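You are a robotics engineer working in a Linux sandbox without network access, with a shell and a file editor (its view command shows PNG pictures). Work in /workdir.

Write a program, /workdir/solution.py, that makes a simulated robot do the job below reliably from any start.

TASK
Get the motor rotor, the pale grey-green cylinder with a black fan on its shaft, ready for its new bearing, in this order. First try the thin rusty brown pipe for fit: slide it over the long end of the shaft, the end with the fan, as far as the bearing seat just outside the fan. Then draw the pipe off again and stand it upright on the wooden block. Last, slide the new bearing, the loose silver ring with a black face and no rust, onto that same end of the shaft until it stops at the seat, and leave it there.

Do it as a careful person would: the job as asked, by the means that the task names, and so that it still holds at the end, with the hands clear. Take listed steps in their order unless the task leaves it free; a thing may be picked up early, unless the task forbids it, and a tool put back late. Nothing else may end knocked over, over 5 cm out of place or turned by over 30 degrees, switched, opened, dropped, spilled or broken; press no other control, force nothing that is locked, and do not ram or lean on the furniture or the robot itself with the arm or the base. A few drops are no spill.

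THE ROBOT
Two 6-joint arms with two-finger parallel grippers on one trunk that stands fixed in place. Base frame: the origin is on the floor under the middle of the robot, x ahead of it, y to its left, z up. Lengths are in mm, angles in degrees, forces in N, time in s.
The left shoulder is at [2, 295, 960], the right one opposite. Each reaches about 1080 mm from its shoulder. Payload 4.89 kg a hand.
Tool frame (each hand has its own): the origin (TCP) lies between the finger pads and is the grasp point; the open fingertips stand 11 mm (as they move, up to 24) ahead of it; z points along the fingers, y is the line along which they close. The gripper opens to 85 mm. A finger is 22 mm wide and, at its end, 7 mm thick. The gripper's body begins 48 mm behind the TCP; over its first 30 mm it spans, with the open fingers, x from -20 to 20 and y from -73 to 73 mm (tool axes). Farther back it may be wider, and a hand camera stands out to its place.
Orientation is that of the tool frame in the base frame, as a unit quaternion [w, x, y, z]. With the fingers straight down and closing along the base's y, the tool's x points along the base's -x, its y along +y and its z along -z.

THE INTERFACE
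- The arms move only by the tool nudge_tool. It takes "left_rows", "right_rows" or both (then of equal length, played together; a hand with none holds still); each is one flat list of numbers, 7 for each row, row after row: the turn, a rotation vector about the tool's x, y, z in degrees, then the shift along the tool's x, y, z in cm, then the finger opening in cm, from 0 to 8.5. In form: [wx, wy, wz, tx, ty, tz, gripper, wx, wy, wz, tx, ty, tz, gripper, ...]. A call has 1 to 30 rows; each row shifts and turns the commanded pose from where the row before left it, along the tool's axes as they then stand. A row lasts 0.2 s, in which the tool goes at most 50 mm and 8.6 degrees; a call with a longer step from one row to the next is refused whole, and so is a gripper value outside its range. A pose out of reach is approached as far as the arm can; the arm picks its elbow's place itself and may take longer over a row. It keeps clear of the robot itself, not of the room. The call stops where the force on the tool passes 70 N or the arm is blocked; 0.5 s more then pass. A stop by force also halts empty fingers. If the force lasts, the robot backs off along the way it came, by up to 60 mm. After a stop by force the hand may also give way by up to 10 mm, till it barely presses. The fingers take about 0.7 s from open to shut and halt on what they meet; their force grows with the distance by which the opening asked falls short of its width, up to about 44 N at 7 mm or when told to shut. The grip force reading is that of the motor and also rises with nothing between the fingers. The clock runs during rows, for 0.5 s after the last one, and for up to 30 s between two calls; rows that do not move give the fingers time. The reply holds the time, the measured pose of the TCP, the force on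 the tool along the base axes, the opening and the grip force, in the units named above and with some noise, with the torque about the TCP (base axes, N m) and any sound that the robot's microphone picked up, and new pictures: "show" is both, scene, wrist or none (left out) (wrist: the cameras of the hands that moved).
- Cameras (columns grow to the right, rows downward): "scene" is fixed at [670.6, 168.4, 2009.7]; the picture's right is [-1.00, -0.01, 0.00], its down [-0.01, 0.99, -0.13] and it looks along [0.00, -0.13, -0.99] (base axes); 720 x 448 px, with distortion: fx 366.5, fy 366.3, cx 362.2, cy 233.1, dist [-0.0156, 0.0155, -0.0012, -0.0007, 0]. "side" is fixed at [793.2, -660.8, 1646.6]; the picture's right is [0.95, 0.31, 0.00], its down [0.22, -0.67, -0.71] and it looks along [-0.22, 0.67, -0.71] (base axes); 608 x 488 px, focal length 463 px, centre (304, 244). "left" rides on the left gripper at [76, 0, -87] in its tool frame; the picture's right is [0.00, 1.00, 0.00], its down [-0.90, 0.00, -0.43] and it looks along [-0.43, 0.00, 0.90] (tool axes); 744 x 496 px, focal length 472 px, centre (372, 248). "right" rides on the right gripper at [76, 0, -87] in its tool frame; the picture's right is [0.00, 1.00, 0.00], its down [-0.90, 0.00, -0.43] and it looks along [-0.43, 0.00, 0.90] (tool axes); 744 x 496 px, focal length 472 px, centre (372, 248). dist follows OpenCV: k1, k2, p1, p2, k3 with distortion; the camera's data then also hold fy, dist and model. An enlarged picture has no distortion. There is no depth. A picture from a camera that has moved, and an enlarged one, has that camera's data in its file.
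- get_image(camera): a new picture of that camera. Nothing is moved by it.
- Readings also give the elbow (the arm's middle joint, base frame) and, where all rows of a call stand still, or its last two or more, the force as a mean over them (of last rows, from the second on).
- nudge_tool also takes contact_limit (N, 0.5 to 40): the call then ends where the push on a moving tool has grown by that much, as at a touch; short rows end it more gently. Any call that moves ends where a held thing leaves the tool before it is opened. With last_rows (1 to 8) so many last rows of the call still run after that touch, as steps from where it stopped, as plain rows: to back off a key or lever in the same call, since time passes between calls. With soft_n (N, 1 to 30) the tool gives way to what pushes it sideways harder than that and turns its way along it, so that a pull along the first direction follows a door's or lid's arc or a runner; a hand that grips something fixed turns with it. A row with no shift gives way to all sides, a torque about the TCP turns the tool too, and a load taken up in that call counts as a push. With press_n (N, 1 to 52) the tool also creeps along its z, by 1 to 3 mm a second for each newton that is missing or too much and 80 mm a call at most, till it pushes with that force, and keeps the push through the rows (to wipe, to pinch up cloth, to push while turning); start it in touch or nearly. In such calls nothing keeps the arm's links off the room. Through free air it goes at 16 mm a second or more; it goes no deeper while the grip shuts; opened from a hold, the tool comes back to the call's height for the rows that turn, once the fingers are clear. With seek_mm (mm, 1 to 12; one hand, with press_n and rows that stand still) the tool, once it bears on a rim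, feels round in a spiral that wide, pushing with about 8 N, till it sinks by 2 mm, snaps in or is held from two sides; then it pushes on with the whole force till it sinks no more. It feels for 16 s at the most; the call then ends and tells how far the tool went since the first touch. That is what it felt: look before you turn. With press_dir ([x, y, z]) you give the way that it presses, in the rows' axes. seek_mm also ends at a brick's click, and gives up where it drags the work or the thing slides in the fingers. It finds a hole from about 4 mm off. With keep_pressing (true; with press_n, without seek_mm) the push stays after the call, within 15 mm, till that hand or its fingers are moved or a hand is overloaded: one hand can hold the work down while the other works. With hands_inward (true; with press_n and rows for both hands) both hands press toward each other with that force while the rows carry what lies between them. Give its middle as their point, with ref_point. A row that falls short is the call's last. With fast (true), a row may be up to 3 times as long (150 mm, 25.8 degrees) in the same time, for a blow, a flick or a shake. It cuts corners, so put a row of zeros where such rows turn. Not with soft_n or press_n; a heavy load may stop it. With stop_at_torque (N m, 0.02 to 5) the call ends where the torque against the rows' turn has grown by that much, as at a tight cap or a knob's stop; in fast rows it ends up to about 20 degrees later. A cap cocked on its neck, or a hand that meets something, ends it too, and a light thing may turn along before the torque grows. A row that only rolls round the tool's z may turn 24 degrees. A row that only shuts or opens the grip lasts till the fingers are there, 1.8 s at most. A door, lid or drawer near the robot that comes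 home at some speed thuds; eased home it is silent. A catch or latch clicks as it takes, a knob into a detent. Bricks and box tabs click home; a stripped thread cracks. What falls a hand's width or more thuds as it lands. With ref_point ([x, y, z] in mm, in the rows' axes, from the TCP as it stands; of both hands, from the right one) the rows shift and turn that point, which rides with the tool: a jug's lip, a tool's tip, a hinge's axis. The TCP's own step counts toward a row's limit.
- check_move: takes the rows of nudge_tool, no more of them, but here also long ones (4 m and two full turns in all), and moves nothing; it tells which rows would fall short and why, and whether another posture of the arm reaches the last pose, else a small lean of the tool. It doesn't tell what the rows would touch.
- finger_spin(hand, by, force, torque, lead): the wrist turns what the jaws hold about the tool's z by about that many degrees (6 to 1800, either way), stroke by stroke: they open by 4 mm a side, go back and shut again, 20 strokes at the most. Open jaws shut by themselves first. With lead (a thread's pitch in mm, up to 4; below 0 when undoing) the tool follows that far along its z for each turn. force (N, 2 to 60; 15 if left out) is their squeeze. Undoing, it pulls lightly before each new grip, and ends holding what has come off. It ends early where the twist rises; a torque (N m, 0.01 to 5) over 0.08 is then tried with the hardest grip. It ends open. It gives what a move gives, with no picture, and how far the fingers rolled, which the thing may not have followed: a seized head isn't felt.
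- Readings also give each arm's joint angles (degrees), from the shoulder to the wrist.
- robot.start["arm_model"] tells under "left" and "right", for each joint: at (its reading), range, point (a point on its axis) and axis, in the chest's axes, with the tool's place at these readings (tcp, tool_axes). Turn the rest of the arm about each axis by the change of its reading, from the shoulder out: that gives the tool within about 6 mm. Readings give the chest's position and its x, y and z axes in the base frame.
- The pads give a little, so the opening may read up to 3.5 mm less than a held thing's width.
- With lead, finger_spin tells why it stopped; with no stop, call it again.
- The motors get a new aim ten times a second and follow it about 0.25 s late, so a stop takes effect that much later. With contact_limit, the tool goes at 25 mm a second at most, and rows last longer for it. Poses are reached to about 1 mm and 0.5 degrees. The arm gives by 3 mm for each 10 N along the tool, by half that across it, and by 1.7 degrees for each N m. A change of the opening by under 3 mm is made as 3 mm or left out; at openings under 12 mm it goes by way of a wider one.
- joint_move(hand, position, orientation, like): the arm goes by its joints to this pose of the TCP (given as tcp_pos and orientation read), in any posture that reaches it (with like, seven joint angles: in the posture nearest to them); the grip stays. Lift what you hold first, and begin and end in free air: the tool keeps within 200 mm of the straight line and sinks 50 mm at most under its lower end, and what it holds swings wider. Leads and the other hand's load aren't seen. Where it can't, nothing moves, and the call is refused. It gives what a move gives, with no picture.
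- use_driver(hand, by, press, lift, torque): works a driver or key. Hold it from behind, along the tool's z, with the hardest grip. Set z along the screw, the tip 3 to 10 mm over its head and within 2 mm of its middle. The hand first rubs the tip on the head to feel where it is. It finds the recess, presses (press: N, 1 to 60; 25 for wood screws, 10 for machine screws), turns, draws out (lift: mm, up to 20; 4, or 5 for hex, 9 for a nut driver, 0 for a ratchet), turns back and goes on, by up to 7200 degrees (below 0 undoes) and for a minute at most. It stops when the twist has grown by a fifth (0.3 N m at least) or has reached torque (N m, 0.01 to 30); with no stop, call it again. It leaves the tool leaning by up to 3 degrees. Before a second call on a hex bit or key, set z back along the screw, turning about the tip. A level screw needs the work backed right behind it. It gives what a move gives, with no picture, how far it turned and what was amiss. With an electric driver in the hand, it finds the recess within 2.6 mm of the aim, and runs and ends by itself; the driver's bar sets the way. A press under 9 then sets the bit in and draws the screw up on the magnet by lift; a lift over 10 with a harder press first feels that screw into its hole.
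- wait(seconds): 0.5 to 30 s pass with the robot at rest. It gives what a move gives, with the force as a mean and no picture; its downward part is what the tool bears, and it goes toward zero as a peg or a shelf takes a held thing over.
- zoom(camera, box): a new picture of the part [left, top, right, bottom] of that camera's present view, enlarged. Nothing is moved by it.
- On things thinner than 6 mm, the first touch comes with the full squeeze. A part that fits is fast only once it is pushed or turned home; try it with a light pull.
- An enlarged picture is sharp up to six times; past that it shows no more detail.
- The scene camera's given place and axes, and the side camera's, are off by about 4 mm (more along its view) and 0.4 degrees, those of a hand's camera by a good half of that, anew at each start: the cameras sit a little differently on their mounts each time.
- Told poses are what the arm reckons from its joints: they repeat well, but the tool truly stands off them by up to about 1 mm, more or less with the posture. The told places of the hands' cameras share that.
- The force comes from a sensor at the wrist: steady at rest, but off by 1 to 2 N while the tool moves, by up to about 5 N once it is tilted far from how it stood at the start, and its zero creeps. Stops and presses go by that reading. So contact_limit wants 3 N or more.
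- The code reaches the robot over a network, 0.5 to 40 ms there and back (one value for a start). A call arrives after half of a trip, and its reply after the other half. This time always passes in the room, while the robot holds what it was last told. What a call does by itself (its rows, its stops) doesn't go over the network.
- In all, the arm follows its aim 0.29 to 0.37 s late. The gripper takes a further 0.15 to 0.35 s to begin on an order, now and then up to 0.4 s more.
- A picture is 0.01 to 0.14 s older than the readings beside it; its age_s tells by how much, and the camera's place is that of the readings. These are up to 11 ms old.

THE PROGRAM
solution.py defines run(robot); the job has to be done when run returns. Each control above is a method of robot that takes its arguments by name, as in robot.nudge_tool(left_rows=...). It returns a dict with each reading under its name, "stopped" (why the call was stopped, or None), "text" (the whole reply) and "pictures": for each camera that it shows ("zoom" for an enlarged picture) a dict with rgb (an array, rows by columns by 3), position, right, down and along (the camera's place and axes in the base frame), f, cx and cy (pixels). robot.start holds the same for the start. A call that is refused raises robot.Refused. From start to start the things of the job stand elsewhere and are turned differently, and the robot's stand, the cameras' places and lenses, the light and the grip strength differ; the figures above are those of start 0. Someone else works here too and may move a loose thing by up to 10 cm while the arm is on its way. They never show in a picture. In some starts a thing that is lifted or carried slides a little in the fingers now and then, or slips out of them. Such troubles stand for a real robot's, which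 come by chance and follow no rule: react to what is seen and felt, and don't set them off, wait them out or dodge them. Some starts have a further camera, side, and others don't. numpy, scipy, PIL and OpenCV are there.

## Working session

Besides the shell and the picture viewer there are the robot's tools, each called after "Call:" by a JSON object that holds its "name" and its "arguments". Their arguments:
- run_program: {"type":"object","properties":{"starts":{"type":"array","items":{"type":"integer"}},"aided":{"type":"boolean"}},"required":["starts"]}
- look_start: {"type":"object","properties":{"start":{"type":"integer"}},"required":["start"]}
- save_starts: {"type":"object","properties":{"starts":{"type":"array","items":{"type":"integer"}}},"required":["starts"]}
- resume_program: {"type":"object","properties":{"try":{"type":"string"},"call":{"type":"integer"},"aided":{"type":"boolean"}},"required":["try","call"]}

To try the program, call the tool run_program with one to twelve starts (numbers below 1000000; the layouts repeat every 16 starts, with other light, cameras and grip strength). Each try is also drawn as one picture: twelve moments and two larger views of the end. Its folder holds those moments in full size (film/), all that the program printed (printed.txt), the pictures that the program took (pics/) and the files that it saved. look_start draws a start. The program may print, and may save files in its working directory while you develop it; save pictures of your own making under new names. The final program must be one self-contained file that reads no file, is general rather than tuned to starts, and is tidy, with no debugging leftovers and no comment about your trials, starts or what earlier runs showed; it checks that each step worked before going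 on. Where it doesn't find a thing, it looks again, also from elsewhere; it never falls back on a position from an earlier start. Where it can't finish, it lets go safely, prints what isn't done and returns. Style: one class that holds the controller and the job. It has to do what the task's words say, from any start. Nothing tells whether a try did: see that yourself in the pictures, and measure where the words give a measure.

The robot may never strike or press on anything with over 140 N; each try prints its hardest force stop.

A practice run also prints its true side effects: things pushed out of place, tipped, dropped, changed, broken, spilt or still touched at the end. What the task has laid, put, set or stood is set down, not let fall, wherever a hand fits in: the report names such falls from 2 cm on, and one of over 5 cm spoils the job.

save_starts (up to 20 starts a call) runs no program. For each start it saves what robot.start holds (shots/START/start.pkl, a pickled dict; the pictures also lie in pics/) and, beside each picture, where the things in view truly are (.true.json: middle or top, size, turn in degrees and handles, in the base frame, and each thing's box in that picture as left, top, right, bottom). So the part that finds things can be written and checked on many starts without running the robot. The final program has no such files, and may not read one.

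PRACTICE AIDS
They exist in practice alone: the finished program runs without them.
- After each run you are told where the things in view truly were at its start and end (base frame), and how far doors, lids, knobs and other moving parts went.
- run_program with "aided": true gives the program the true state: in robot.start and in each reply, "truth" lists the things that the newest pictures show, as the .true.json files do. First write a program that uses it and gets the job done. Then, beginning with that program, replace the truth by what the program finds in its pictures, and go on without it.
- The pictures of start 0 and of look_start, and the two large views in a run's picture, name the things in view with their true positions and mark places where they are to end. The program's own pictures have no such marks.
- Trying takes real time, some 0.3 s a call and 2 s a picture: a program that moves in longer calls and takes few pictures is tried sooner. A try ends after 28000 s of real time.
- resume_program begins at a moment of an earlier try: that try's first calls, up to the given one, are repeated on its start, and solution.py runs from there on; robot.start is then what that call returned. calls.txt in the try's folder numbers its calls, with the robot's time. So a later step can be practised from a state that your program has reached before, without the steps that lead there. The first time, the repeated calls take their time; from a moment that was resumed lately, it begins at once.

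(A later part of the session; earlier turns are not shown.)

View /tmp/sc0.png

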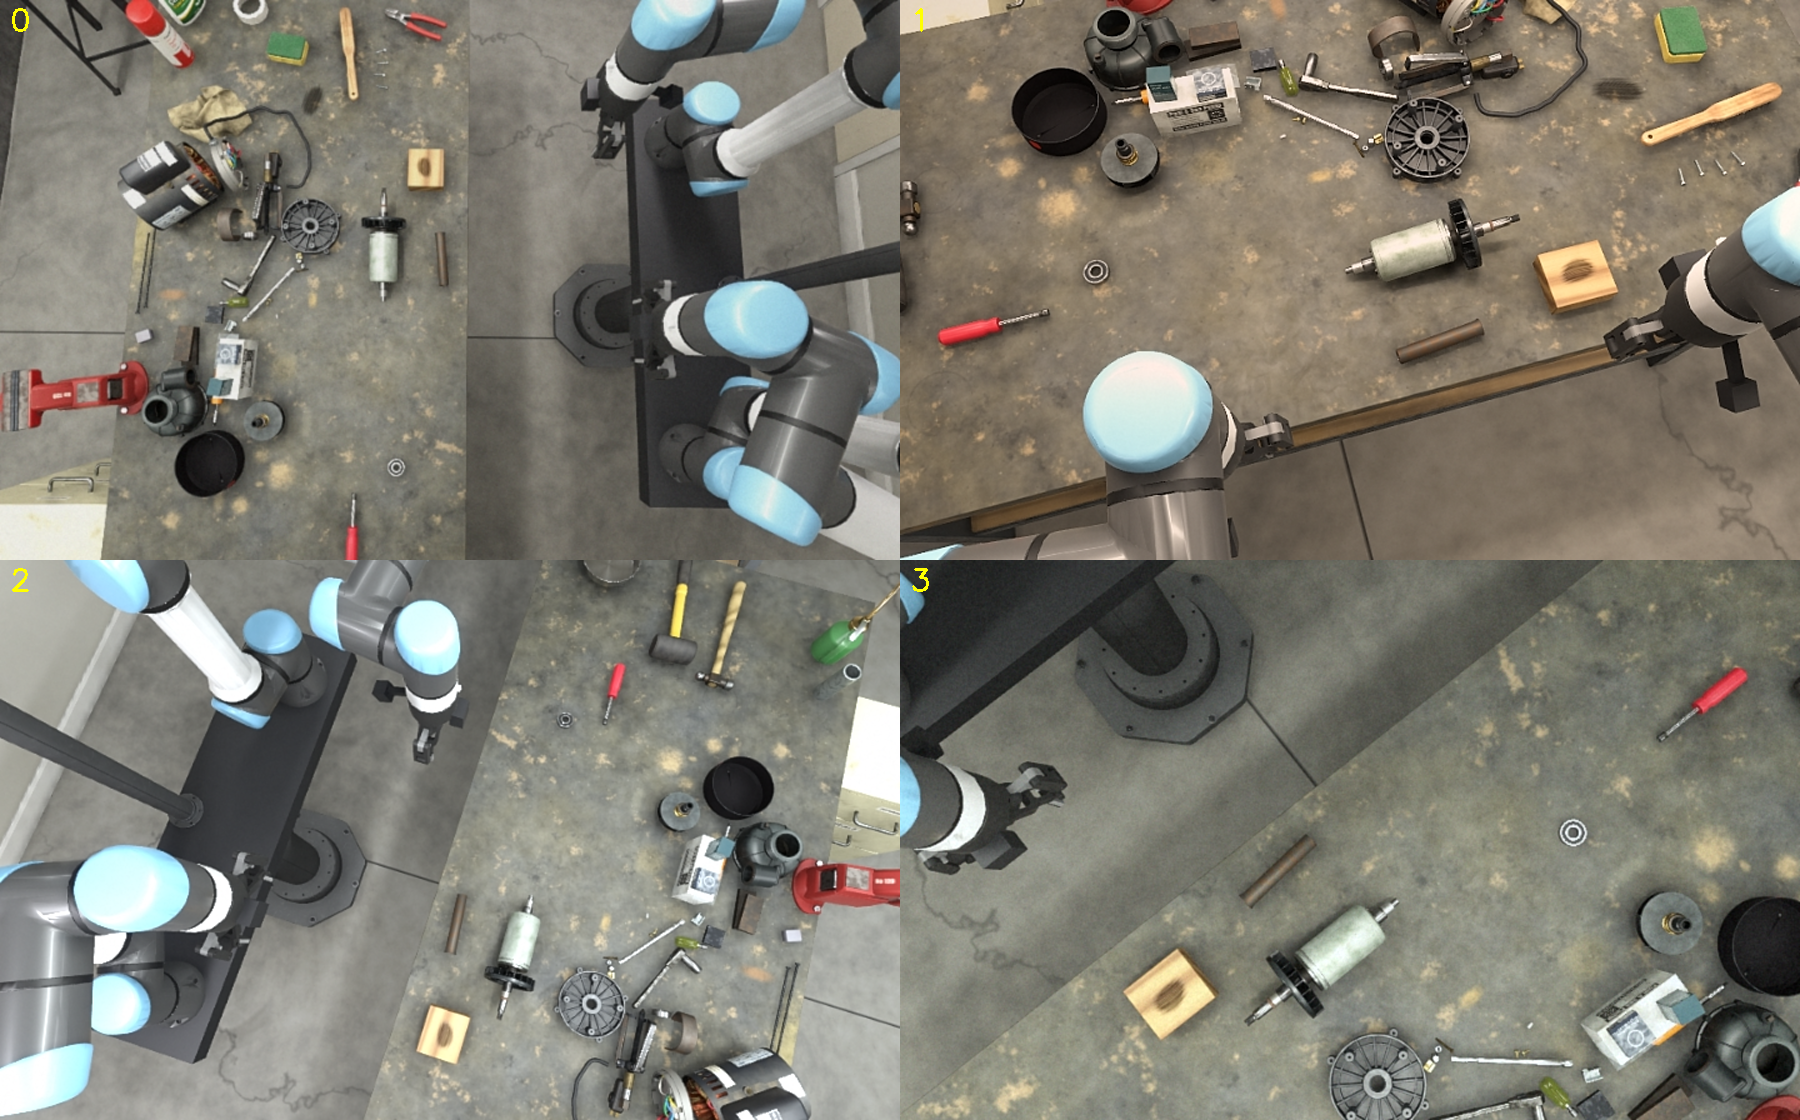

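View /tmp/sc1.png

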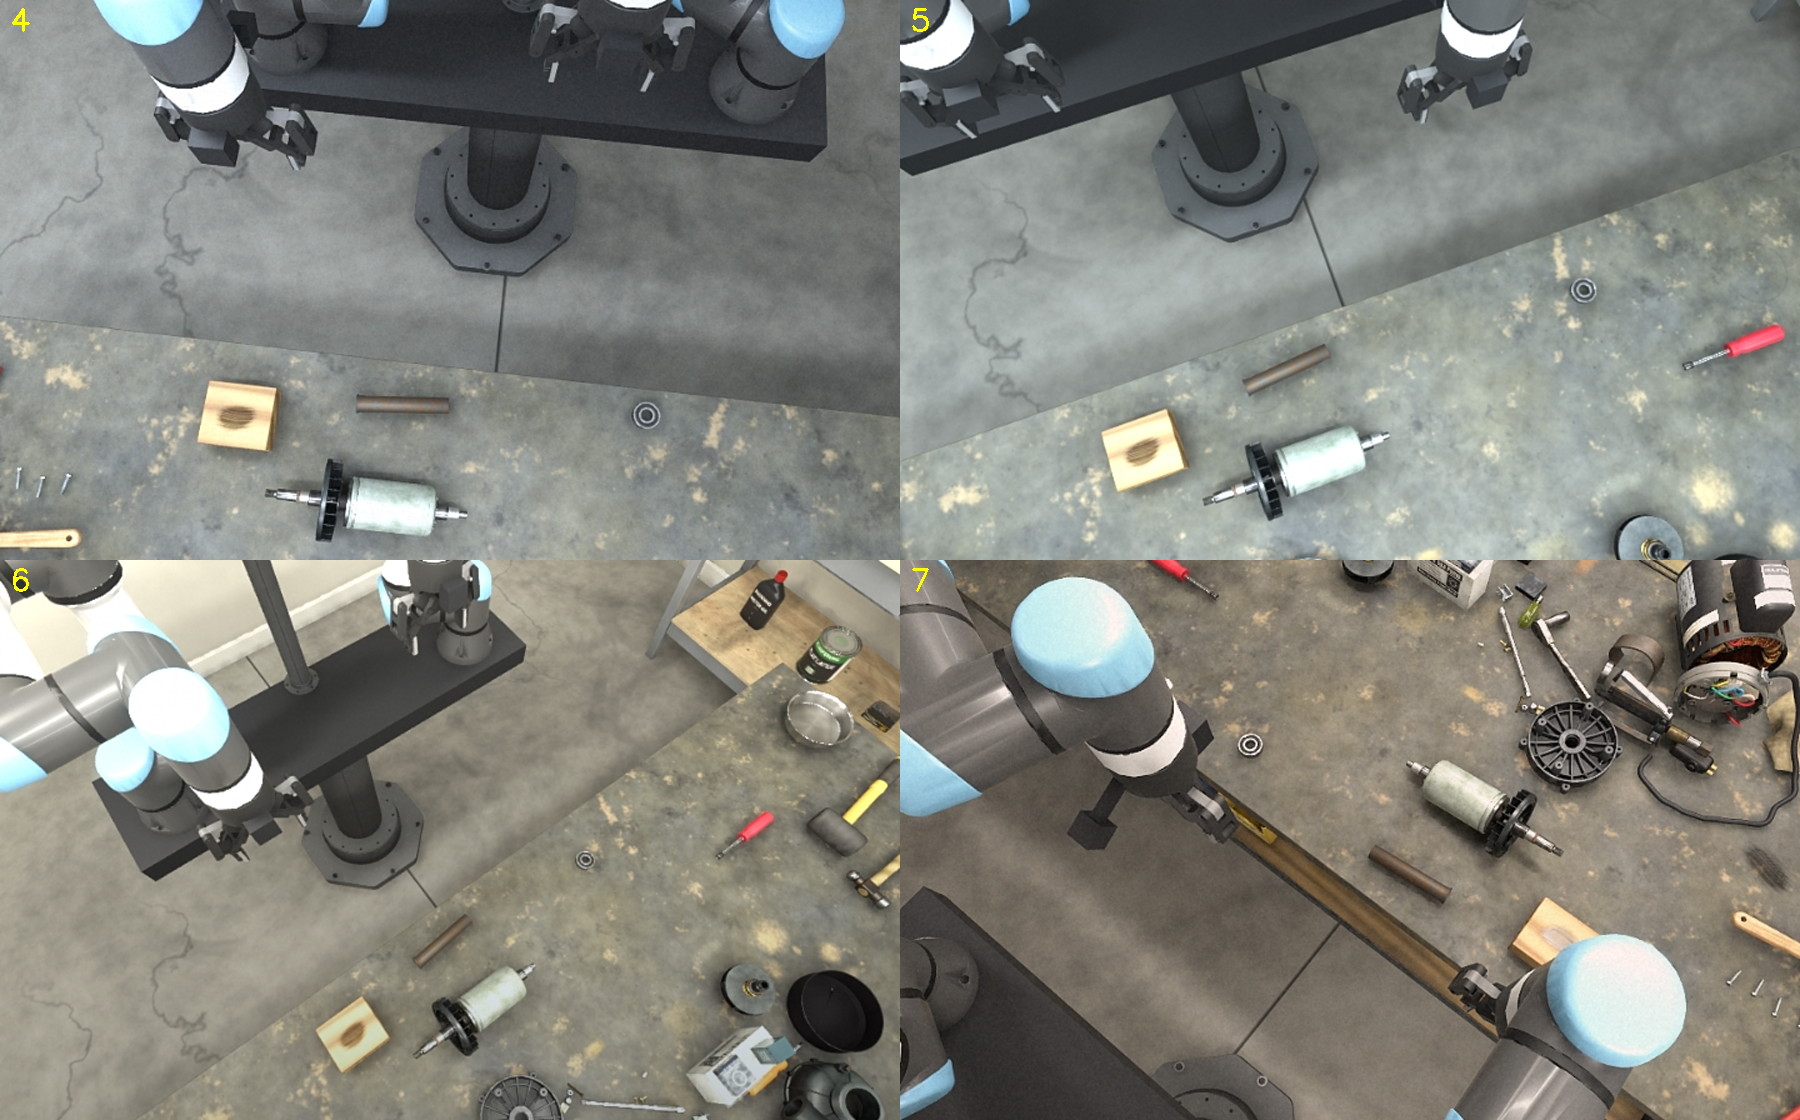

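View /tmp/sc2.png

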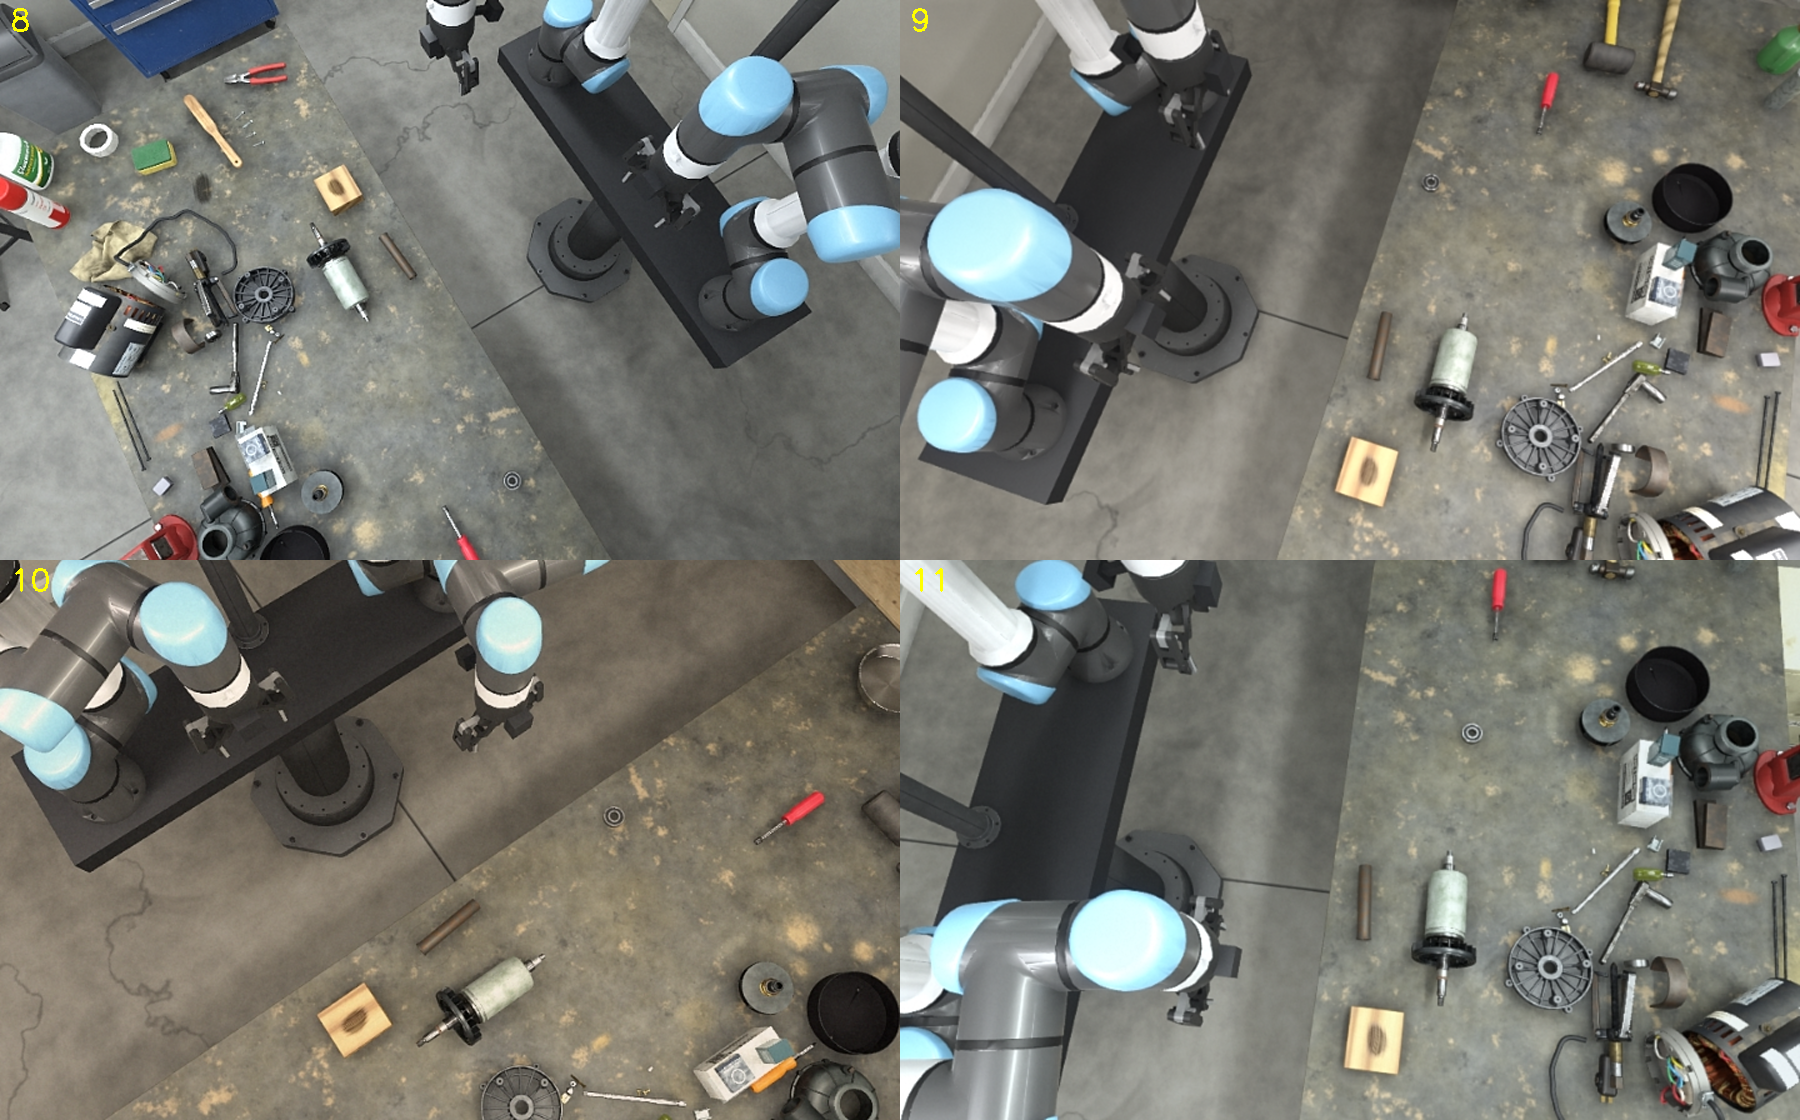

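View /tmp/sc3.png

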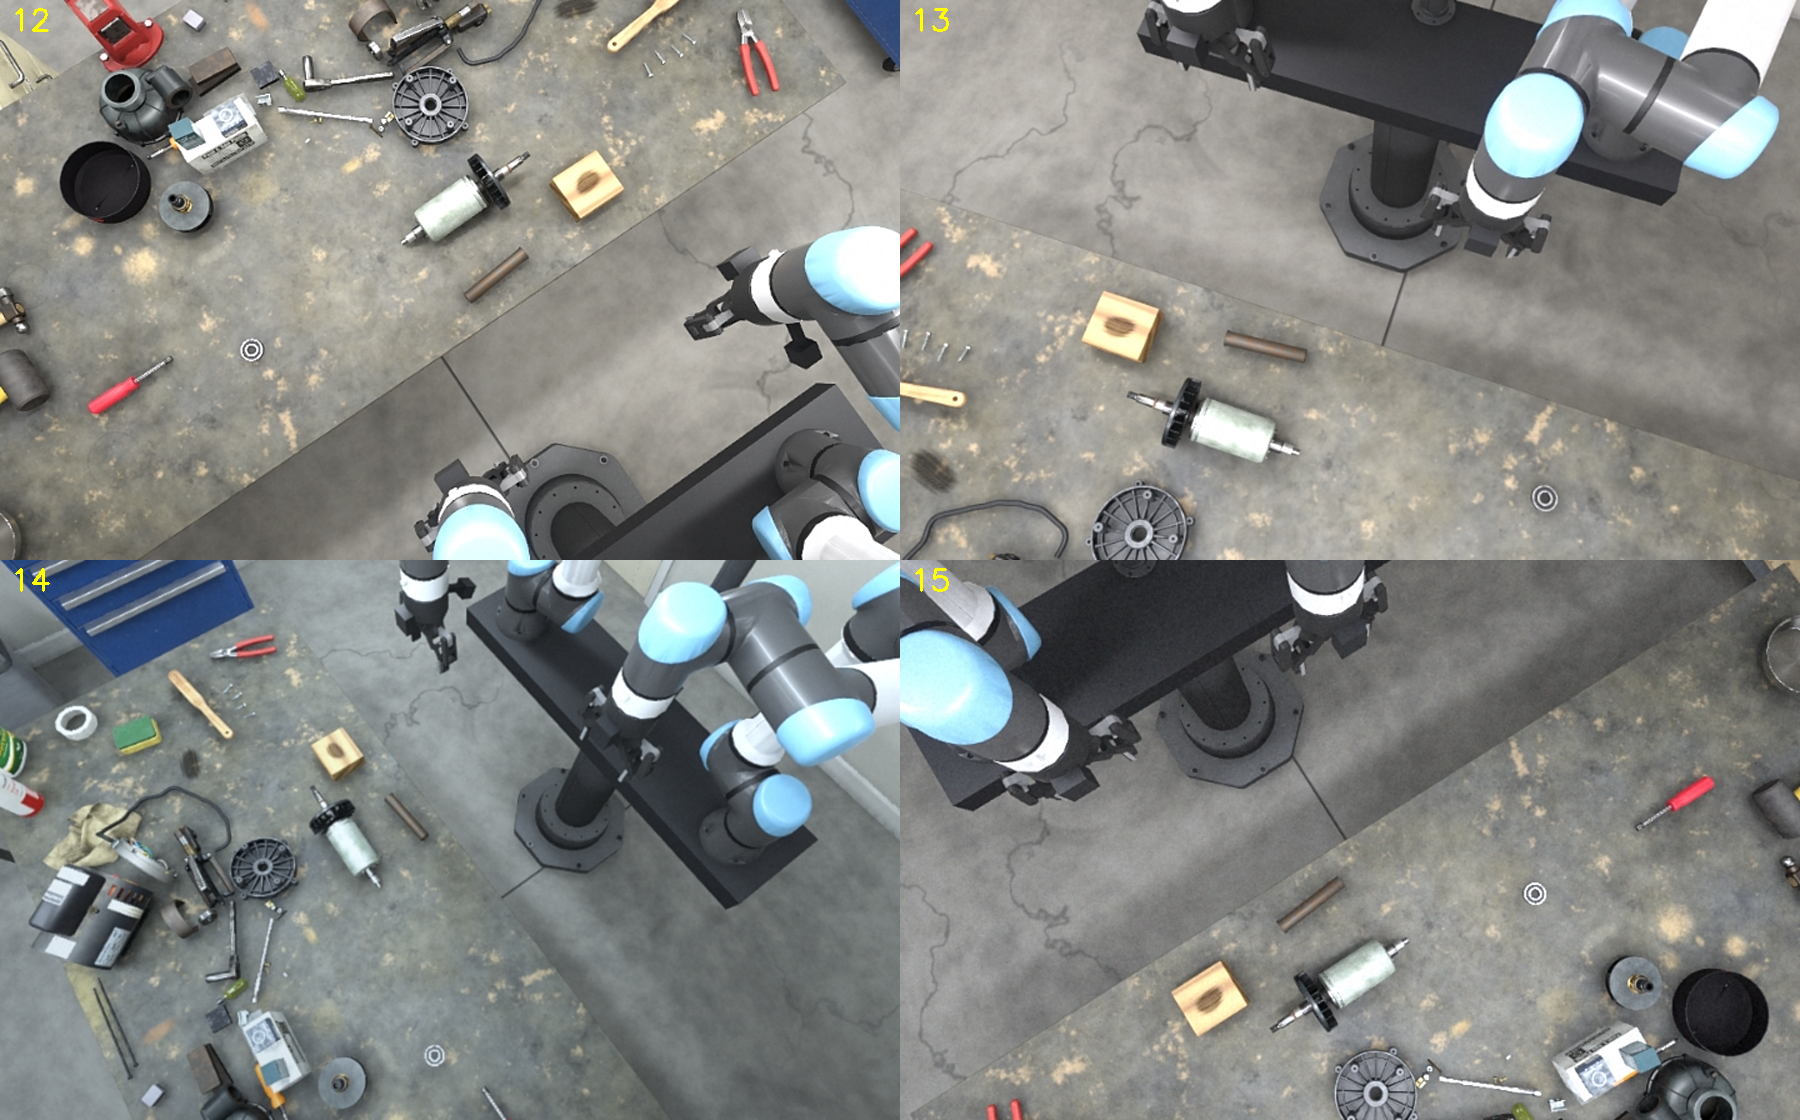

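```bash
mkdir -p /workdir/dev && cd /workdir && cat > dev/base.py <<'EOF'
import pickle
import numpy as np
import cv2
from scipy.spatial.transform import Rotation as Rot

def unit(v):
    v = np.asarray(v, float); return v / np.linalg.norm(v)

def frame(z, x):
    z = unit(z); x = np.asarray(x, float); x = unit(x - z * (x @ z))
    return np.column_stack([x, np.cross(z, x), z])

class Base:
    def __init__(self, robot):
        self.robot = robot
        self.state = robot.start
        self.grip = {h: min(85.0, robot.start[h + '_width']) for h in ('left', 'right')}
        self.n = 0
    def pose(self, h):
        q = self.state[h + '_orientation']
        return np.array(self.state[h + '_tcp_pos'], float), Rot.from_quat([q[1], q[2], q[3], q[0]]).as_matrix()
    def rows(self, h, p1, R1, step=40., turn=7.5):
        p, R = self.pose(h)
        w = Rot.from_matrix(R.T @ R1).as_rotvec()
        n = max(1, int(np.ceil(max(np.linalg.norm(p1 - p) / step, np.degrees(np.linalg.norm(w)) / turn))))
        out = []
        for i in range(n):
            Ri = R @ Rot.from_rotvec(w * i / n).as_matrix()
            out.append([*np.degrees(w / n), *(Ri.T @ (p1 - p) / n / 10), self.grip[h] / 10])
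        return out
    def move(self, h, p1, R1=None, step=40., **kw):
        p1 = np.asarray(p1, float)
        if R1 is None: R1 = self.pose(h)[1]
        rows = self.rows(h, p1, R1, step)
        for i in range(0, len(rows), 30):
            self.state = self.robot.nudge_tool(**{h + '_rows': [float(v) for r in rows[i:i + 30] for v in r]}, **kw)
            if self.state['stopped']: break
        p, R = self.pose(h)
        print('move', h, p1.round(1), 'err', (p - p1).round(2), np.degrees(Rot.from_matrix(R1.T @ R).as_rotvec()).round(2), 'F', self.state[h + '_force'], 'q', self.state[h + '_joint angles'], self.state['stopped'])
    def jaw(self, h, w):
        self.grip[h] = w
        self.state = self.robot.nudge_tool(**{h + '_rows': [0, 0, 0, 0, 0, 0, w / 10]})
        print('jaw', h, w, self.state[h + '_width'], self.state[h + '_grip_force'])
    def snap(self, cam, name, box=None):
        r = self.robot.get_image(camera=cam) if box is None else self.robot.zoom(camera=cam, box=box)
        pic = r['pictures'][cam if box is None else 'zoom']
        pic = dict(pic); pic['state'] = {k: v for k, v in self.state.items() if k not in ('pictures', 'arm_model')}
        pickle.dump(pic, open(name + '.pkl', 'wb'))
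        cv2.imwrite(name + '.png', pic['rgb'][:, :, ::-1])
        return pic
    def cam_pose(self, target, along, down, dist):
        """tool pose which puts the camera at dist from target, looking along"""
        along = unit(along); down = np.asarray(down, float); down = unit(down - along * (down @ along))
        right = np.cross(down, along)
        Rc = np.column_stack([right, down, along])
        Tc = np.column_stack([[0, 1, 0], unit([-0.9026, 0, -0.4305]), unit([-0.4305, 0, 0.9026])])
        R = Rc @ Tc.T
        return np.asarray(target, float) - along * dist - R @ np.array([76, 0, -87.]), R
EOF
cat dev/base.py > solution.py; cat >> solution.py <<'EOF'

def run(robot):
    b = Base(robot)
    h = 'right'
    print(robot.start.keys())
    p, R = b.cam_pose([840, -190, 922], [0, 0, -1], [1, 0, 0], 260)
    b.move(h, p + [0, 0, 60], R)
    print(b.state['text'])
    b.move(h, p, R)
    b.move(h, p, R)
    b.snap(h, 'a_top')
    z = b.snap(h, 'a_top_zoom', [232, 168, 472, 328])
    print({k: v for k, v in z.items() if k not in ('rgb', 'state')}, z['rgb'].shape)
    b.snap('side', 'a_side')
    p, R = b.cam_pose([840, -190, 922], [1, 0, -0.6], [0, 0, -1], 280)
    print(p, R)
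    p, R = b.cam_pose([840, -190, 922], [0.9, 0, -0.6], [0, 0, 1], 280)
    b.move(h, p, R)
    b.snap(h, 'b_obl')
    b.snap(h, 'b_obl_zoom', [232, 168, 472, 328])
    b.snap('side', 'b_side')
    b.snap('side', 'b_side_zoom', [300, 260, 400, 360])
    h = 'left'
    p, R = b.cam_pose([799, 443, 872], [0, 0, -1], [1, 0, 0], 200)
    b.move(h, p + [0, 0, 100], R)
    b.move(h, p, R)
    b.snap(h, 'c_bearing')
    b.snap(h, 'c_bearing_zoom', [282, 188, 462, 308])
EOF
```

```text
(no output)
```

Call:
{"name": "run_program", "arguments": {"starts": [0], "aided": true}}

```text
start 0: the program ran to its end; ended at 12 s after 15 calls; force stops 0; side effects: none; picture: runs/002_start0/film.png
truly, at the start (base frame, mm): steel drift pipe middle [696.0, -67.0, 873.0], turned 0.0 degrees; front bearing seat top [840.0, -185.0, 922.0], turned -90.0 degrees; hardwood block top [740.0, -300.0, 898.0], turned -90.0 degrees; new bearing middle [799.0, 443.0, 866.0], turned -59.0 degrees
truly, at the end (base frame, mm): steel drift pipe middle [696.0, -67.0, 873.0], turned 0.0 degrees; front bearing seat top [840.0, -185.0, 922.0], turned -90.0 degrees; hardwood block top [740.0, -300.0, 898.0], turned -90.0 degrees; new bearing middle [799.0, 443.0, 866.0], turned -59.0 degrees; new bearing inner race middle [799.0, 443.0, 866.0], turned to 0.0 degrees (shut 0.0, open 360.0); hardwood block middle [740.0, -300.0, 879.0], turned -90.0 degrees; long nut driver middle [898.0, 587.0, 871.0], turned -90.0 degrees; motor rotor middle [840.0, -95.0, 907.0], turned -90.0 degrees; worn shaft seal middle [1114.0, 333.0, 912.0], turned -90.0 degrees; pump impeller middle [1114.0, 333.0, 904.0], turned -90.0 degrees; pump seal plate middle [1028.0, -145.0, 894.0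], turned -105.0 degrees; rubber mallet middle [1000.0, 870.0, 889.0], turned -86.0 degrees; flange nut middle [1051.0, -46.0, 863.0], turned -90.0 degrees; chrome cap nut middle [1057.0, -58.0, 868.0], turned -80.0 degrees; earth lug middle [1062.0, -73.0, 866.0], turned -75.0 degrees; shaft seal box lid middle [1185.0, 250.0, 992.0], turned to -0.0 degrees (shut 0.0, open 150.0)
truly, parts that move: front puller jaw turns from -6 (shut) to 28 (open) degrees: -0.3 at the start, -0.3 to -0.3 on the way, -0.3 at the end; upper puller jaw turns from -6 (shut) to 28 (open) degrees: 21 at the start, 21 to 21 on the way, 21 at the end; new bearing inner race turns from 0 (shut) to 360 (open) degrees: 0 at the start, 0 to 0 on the way, 0 at the end; shaft seal box lid turns from 0 (shut) to 150 (open) degrees: -0 at the start, -0 to -0 on the way, -0 at the end
t_force', 'left_torque', 'left_width', 'left_grip_force', 'left_joint angles', 'left_elbow', 'right_tcp_pos', 'right_orientation', 'right_force', 'right_torque', 'right_width', 'right_grip_force', 'right_joint angles', 'right_elbow', 'chest position', 'chest axes', 'truth', 'pictures', 'arm_model'])
move right [ 871.1 -190.  1130.8] err [-141.54   -9.9    41.04] [-0.06 -8.14 -0.25] F [0.2, 0.3, 0.7] q [6.5, 54.1, 0.0, 1.2, 38.0, 87.9, 6.0] None
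clock: 2.6
left_tcp_pos: [366.1, 131.0, 1286.2]
left_orientation: [0.001, -0.001, 1.0, 0.0]
left_force: [1.0, 0.2, -0.2]
left_torque: [-0.02, 0.15, 0.0]
left_width: 85.2
left_grip_force: 0.1
left_joint angles: [24.8, -8.7, 0.0, 76.5, 67.9, 90.0, 24.8]
left_elbow: [-1.3, 440.8, 1380.2]
right_tcp_pos: [729.6, -199.9, 1171.8]
right_orientation: [-0.151, -0.002, 0.989, 0.001]
right_force: [0.2, 0.3, 0.7]
right_torque: [-0.02, 0.03, 0.03]
right_width: 85.2
right_grip_force: 0.1
right_joint angles: [6.5, 54.1, 0.0, 1.2, 38.0, 87.9, 6.0]
right_elbow: [401.1, -373.8, 1209.0]
right hand out of reach, approached as far as the arm can: row 9 (row 9: joint 3 at its end (1 is at the shoulder); short by 30.0 mm and 2.0 degrees)
right joints allow a turn about the tool's z of: [160.0, -180.0]
chest position: [-0.1, 0.0, 960.0]
chest axes: [[1.0, 0.0001, 0.0], [-0.0001, 1.0, 0.0], [0.0, 0.0, 1.0]]
move right [ 871.1 -190.  1070.8] err [-139.84   -9.7    98.24] [-0.09 -8.01 -0.14] F [-0.1, -0.2, 0.3] q [6.5, 54.3, 0.0, 1.2, 38.2, 87.9, 6.0] None
move right [ 871.1 -190.  1070.8] err [-137.54   -9.7    95.14] [-0.09 -8.01 -0.14] F [0.3, 0.4, 0.0] q [6.5, 54.5, 0.0, 1.3, 38.5, 87.9, 6.0] None
{'position': array([ 687.5, -199.5, 1271. ]), 'right': array([-9.0e-04,  1.0e+00,  3.4e-03]), 'down': array([9.902e-01, 4.000e-04, 1.393e-01]), 'along': array([ 0.1393,  0.0035, -0.9902]), 'f': 1464.8, 'cx': 434.0, 'cy': 248.0, 'age_s': 0.02} (496, 744, 3)
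[ 679.26891306 -190.          982.11901128] [[ 0.09523235  0.          0.99545507]
 [ 0.         -1.          0.        ]
 [ 0.99545507  0.         -0.09523235]]
move right [ 716.9 -190.  1041.5] err [-0.36 -0.4   0.28] [-0.22 -0.15  0.06] F [-0.9, -0.2, -0.4] q [9.9, 16.9, 0.0, 98.5, 146.1, 94.9, 8.5] None
move left [ 830.1  443.  1060.8] err [-37.84 -24.3   16.84] [ 0.09 -2.65  0.14] F [-0.4, -0.5, -0.2] q [-9.3, 60.8, 0.0, 3.3, 41.4, 93.5, -8.7] None
move left [830.1 443.  960.8] err [-2.04  0.2  -0.36] [-0.11  0.27 -0.03] F [-0.1, 0.4, -0.9] q [-10.3, 68.6, 0.0, 5.8, 48.9, 94.6, -9.3] None
```

```bash
cd /workdir; ls -R runs/002_start0 | head -70; cat runs/002_start0/calls.txt | cut -c1-200
```

```text
runs/002_start0:
a_side.pkl
a_side.png
a_top.pkl
a_top.png
a_top_zoom.pkl
a_top_zoom.png
b_obl.pkl
b_obl.png
b_obl_zoom.pkl
b_obl_zoom.png
b_side.pkl
b_side.png
b_side_zoom.pkl
b_side_zoom.png
c_bearing.pkl
c_bearing.png
c_bearing_zoom.pkl
c_bearing_zoom.png
calls.txt
film
film.png
pics
printed.txt
solution.py

runs/002_start0/film:
00_0s.png
01_0s.png
02_7s.png
03_7s.png
04_7s.png
05_7s.png
06_12s.png
07_12s.png
08_12s.png
09_12s.png
10_12s.png
11_12s.png

runs/002_start0/pics:
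000_left.json
000_left.png
000_right.json
000_right.png
000_scene.json
000_scene.png
000_side.json
000_side.png
004_right.json
004_right.png
005_zoom.json
005_zoom.png
006_side.json
006_side.png
009_right.json
009_right.png
010_zoom.json
010_zoom.png
011_side.json
011_side.png
012_zoom.json
012_zoom.png
016_left.json
016_left.png
017_zoom.json
017_zoom.png
1 2.6 s nudge_tool
2 3.5 s nudge_tool
3 4.3 s nudge_tool
4 4.3 s get_image
5 4.4 s zoom
6 4.4 s get_image
7 6.6 s nudge_tool
8 6.6 s get_image
9 6.6 s zoom
10 6.7 s get_image
11 6.7 s zoom
12 10.4 s nudge_tool
13 11.8 s nudge_tool
14 11.8 s get_image
15 11.9 s zoom
```

```bash
cd /workdir; cat > dev/mont.py <<'EOF'
import sys,cv2,numpy as np
out=sys.argv[1]; cols=int(sys.argv[2]); fs=sys.argv[3:]
W,H=744,496
if out.count(':'):
    out,s=out.split(':'); W,H=int(W*float(s)),int(H*float(s))
ims=[]
for f in fs:
    im=cv2.imread(f)
    s=min(W/im.shape[1],H/im.shape[0]); im=cv2.resize(im,None,fx=s,fy=s,interpolation=cv2.INTER_AREA if s<1 else cv2.INTER_CUBIC)
    c=np.zeros((H,W,3),np.uint8); c[:im.shape[0],:im.shape[1]]=im[:H,:W]
    cv2.putText(c,'/'.join(f.split('/')[-2:]),(4,14),0,0.45,(0,255,255),1); ims.append(c)
while len(ims)%cols: ims.append(np.zeros((H,W,3),np.uint8))
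cv2.imwrite(out,np.vstack([np.hstack(ims[i:i+cols]) for i in range(0,len(ims),cols)]))
EOF
cd runs/002_start0; python3 ../../dev/mont.py /tmp/m.png 2 a_top.png b_obl.png b_obl_zoom.png b_side.png c_bearing.png c_bearing_zoom.png
```

```text
(no output)
```

View /tmp/m.png

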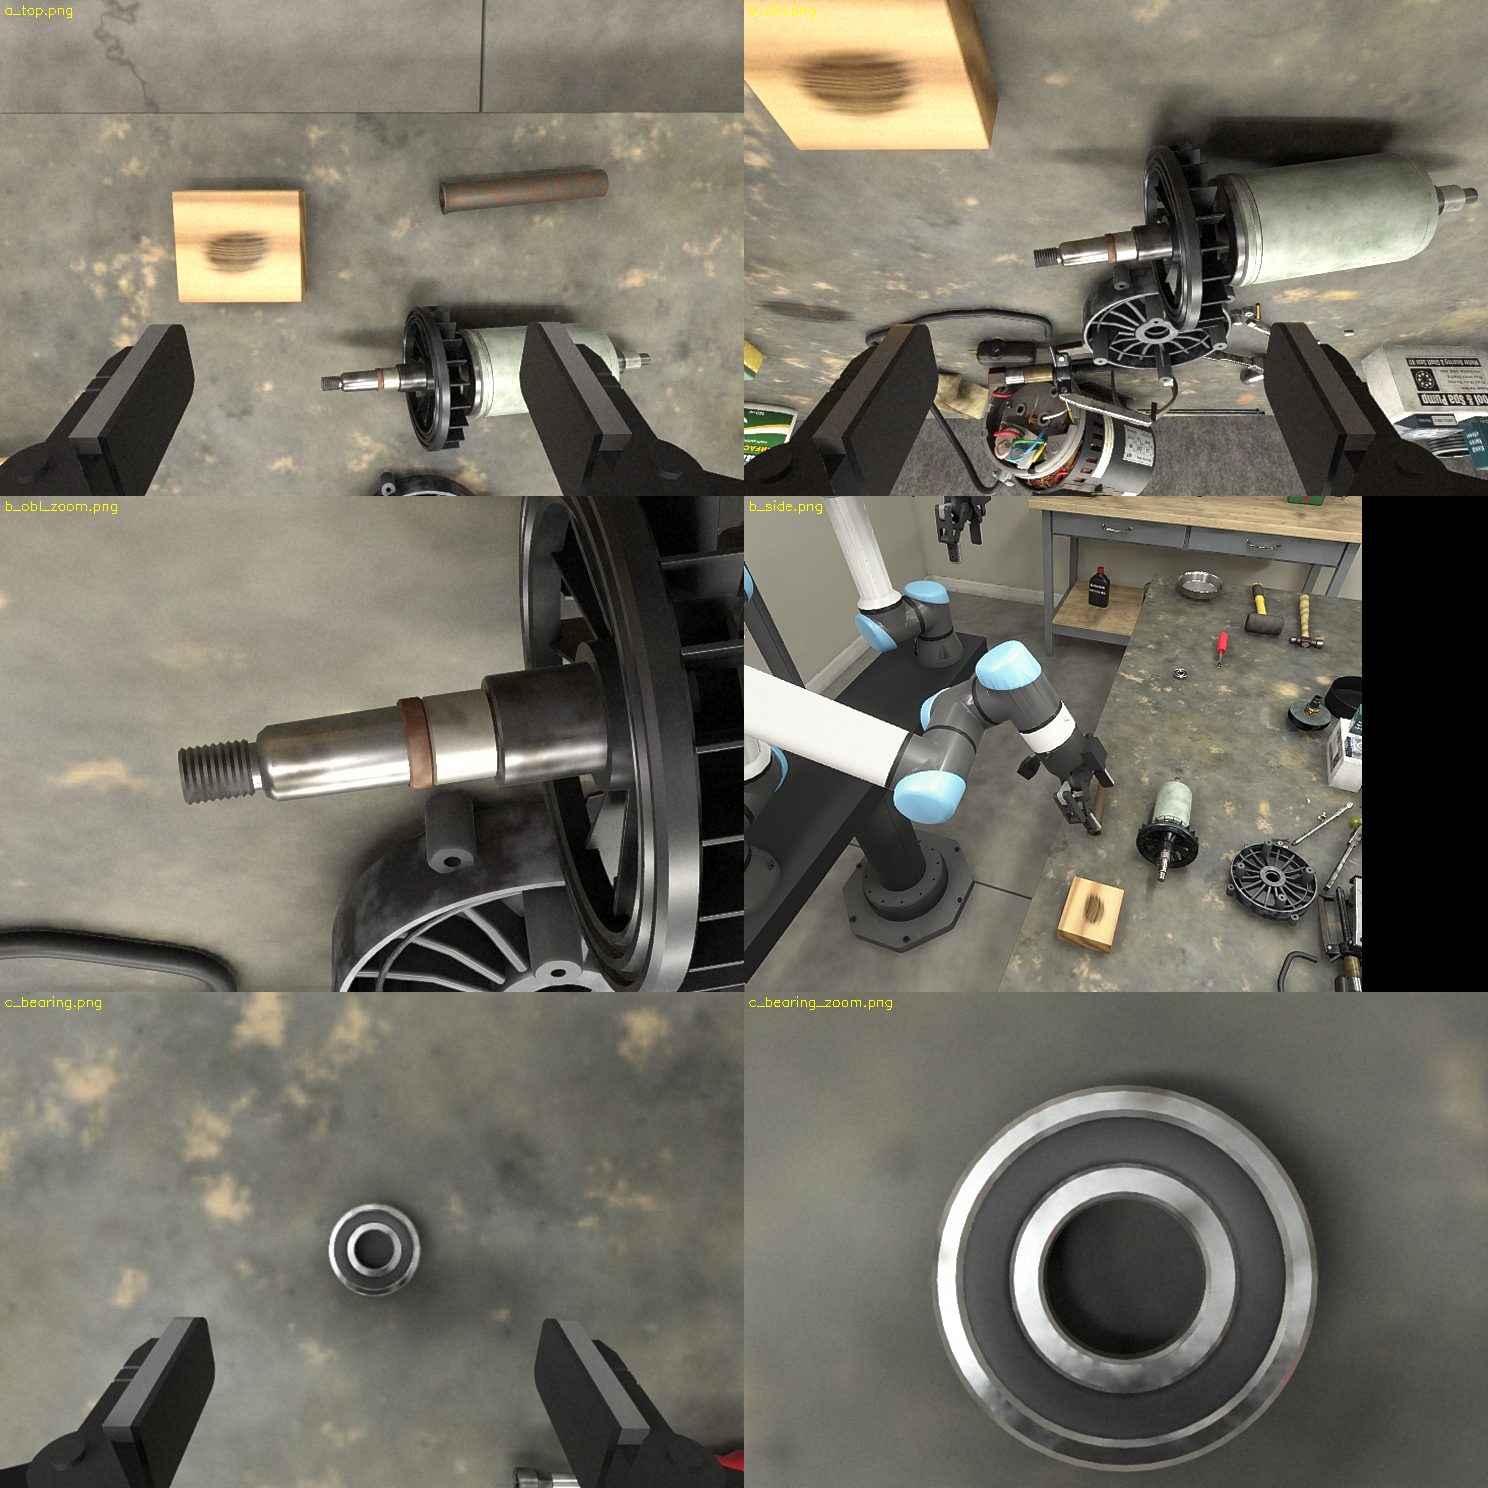

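```bash
cd /workdir; cat > dev/geo.py <<'EOF'
import numpy as np, cv2, pickle
def unit(v):
    v = np.asarray(v, float); return v / np.linalg.norm(v)
def project(pic, P):
    d = np.asarray(P, float) - pic['position']
    z = d @ pic['along']; x = d @ pic['right'] / z; y = d @ pic['down'] / z
    if pic.get('dist') is not None:
        k1,k2,p1,p2,k3 = pic['dist']; r2 = x*x+y*y; g = 1+r2*(k1+r2*(k2+r2*k3))
        x, y = x*g+2*p1*x*y+p2*(r2+2*x*x), y*g+p1*(r2+2*y*y)+2*p2*x*y
    return np.stack([pic['cx']+pic['f']*x, pic['cy']+pic.get('fy',pic['f'])*y], -1)
def rect(pic, o, a, b, ra, rb, res, off=0.5):
    u = np.arange(ra[0], ra[1], res); v = np.arange(rb[0], rb[1], res)
    P = np.asarray(o,float) + u[None,:,None]*a + v[:,None,None]*b
    uv = (project(pic, P)-off).astype(np.float32)
    return cv2.remap(pic['rgb'], uv[...,0], uv[...,1], cv2.INTER_CUBIC)
def load(f): return pickle.load(open(f,'rb'))
EOF
cat > /tmp/t.py <<'EOF'
import sys; sys.path.insert(0,'/workdir/dev')
from geo import *
pic=load('/workdir/runs/002_start0/b_obl_zoom.pkl')
t=np.radians(9.4); a=np.array([0,-np.cos(t),np.sin(t)]); o=np.array([840,-185,922.])
b=unit(np.cross(a,o-pic['position']))
im=rect(pic,o,a,b,(-50,70),(-20,20),0.08)[:,:,::-1].copy()
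for s in range(-50,70,5):
    x=int((s+50)/0.08); cv2.line(im,(x,0),(x,25),(0,255,255),1); cv2.putText(im,str(s),(x+2,38),0,0.5,(0,255,255),1)
for s in range(-20,20,2):
    y=int((s+20)/0.08); cv2.line(im,(1470,y),(1500,y),(0,255,255),1); cv2.putText(im,str(s),(1440,y+4),0,0.4,(0,255,255),1)
pic=load('/workdir/runs/002_start0/b_obl.pkl')
im2=rect(pic,o,a,b,(-230,70),(-70,70),0.2)[:,:,::-1].copy()
for s in range(-230,70,10):
    x=int((s+230)/0.2); cv2.line(im2,(x,0),(x,25),(0,255,255),1); cv2.putText(im2,str(s),(x+2,38),0,0.4,(0,255,255),1)
for s in range(-70,70,10):
    y=int((s+70)/0.2); cv2.line(im2,(1470,y),(1500,y),(0,255,255),1); cv2.putText(im2,str(s),(1440,y+4),0,0.4,(0,255,255),1)
cv2.imwrite('/tmp/m.png',np.vstack([im,im2]))
EOF
python3 /tmp/t.py
```

```text
(no output)
```

View /tmp/m.png

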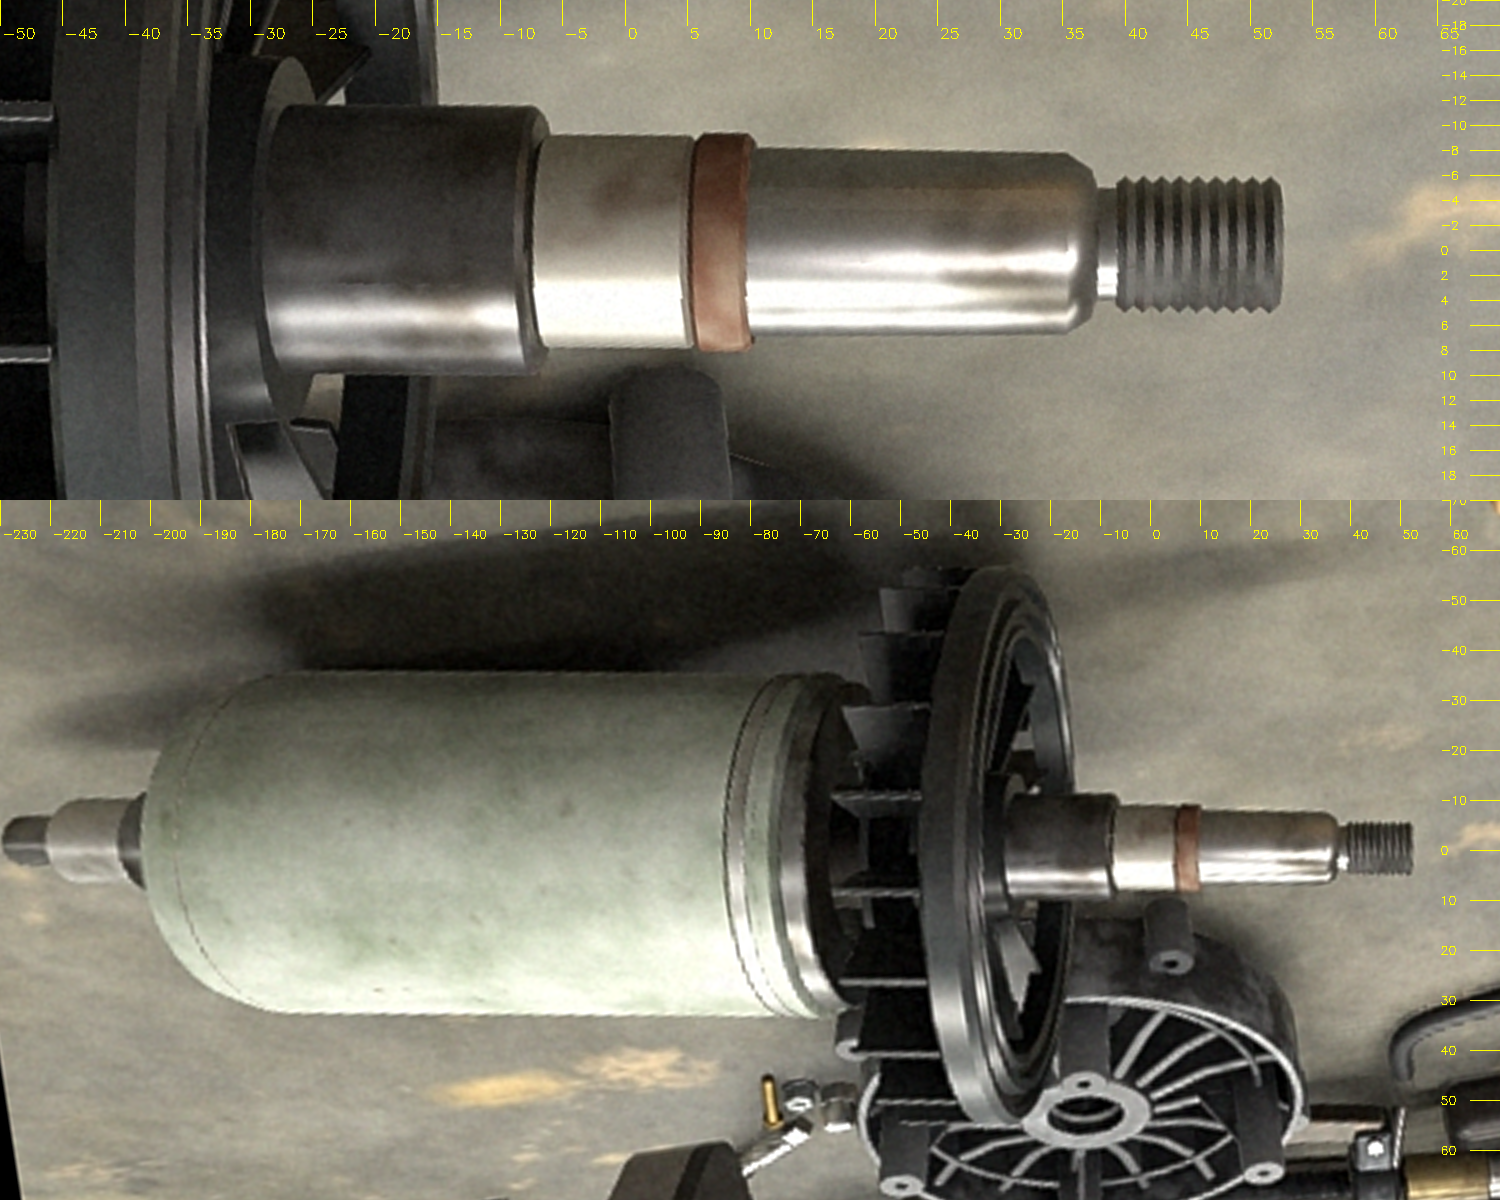

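```bash
cd /workdir; cat > /tmp/t.py <<'EOF'
import sys; sys.path.insert(0,'/workdir/dev')
from geo import *
pic=load('/workdir/runs/002_start0/a_top.pkl')
im=rect(pic,[696,-67,873],np.array([0,1,0.]),np.array([1,0,0.]),(-90,90),(-30,30),0.12)[:,:,::-1].copy()
for s in range(-90,90,10):
    x=int((s+90)/0.12); cv2.line(im,(x,0),(x,25),(0,255,255),1); cv2.putText(im,str(s),(x+2,38),0,0.5,(0,255,255),1)
for s in range(-30,30,5):
    y=int((s+30)/0.12); cv2.line(im,(1470,y),(1500,y),(0,255,255),1); cv2.putText(im,str(s),(1440,y+4),0,0.4,(0,255,255),1)
s=load('/workdir/shots/0/start.pkl')
im2=rect(s['pictures']['scene'],[0,0,870],np.array([0,1,0.]),np.array([1,0,0.]),(-800,700),(600,1400),1.0)[:,:,::-1].copy()
cv2.imwrite('/tmp/m.png',np.vstack([im[:,:1500],im2]))
EOF
python3 /tmp/t.py
```

```text
(no output)
```

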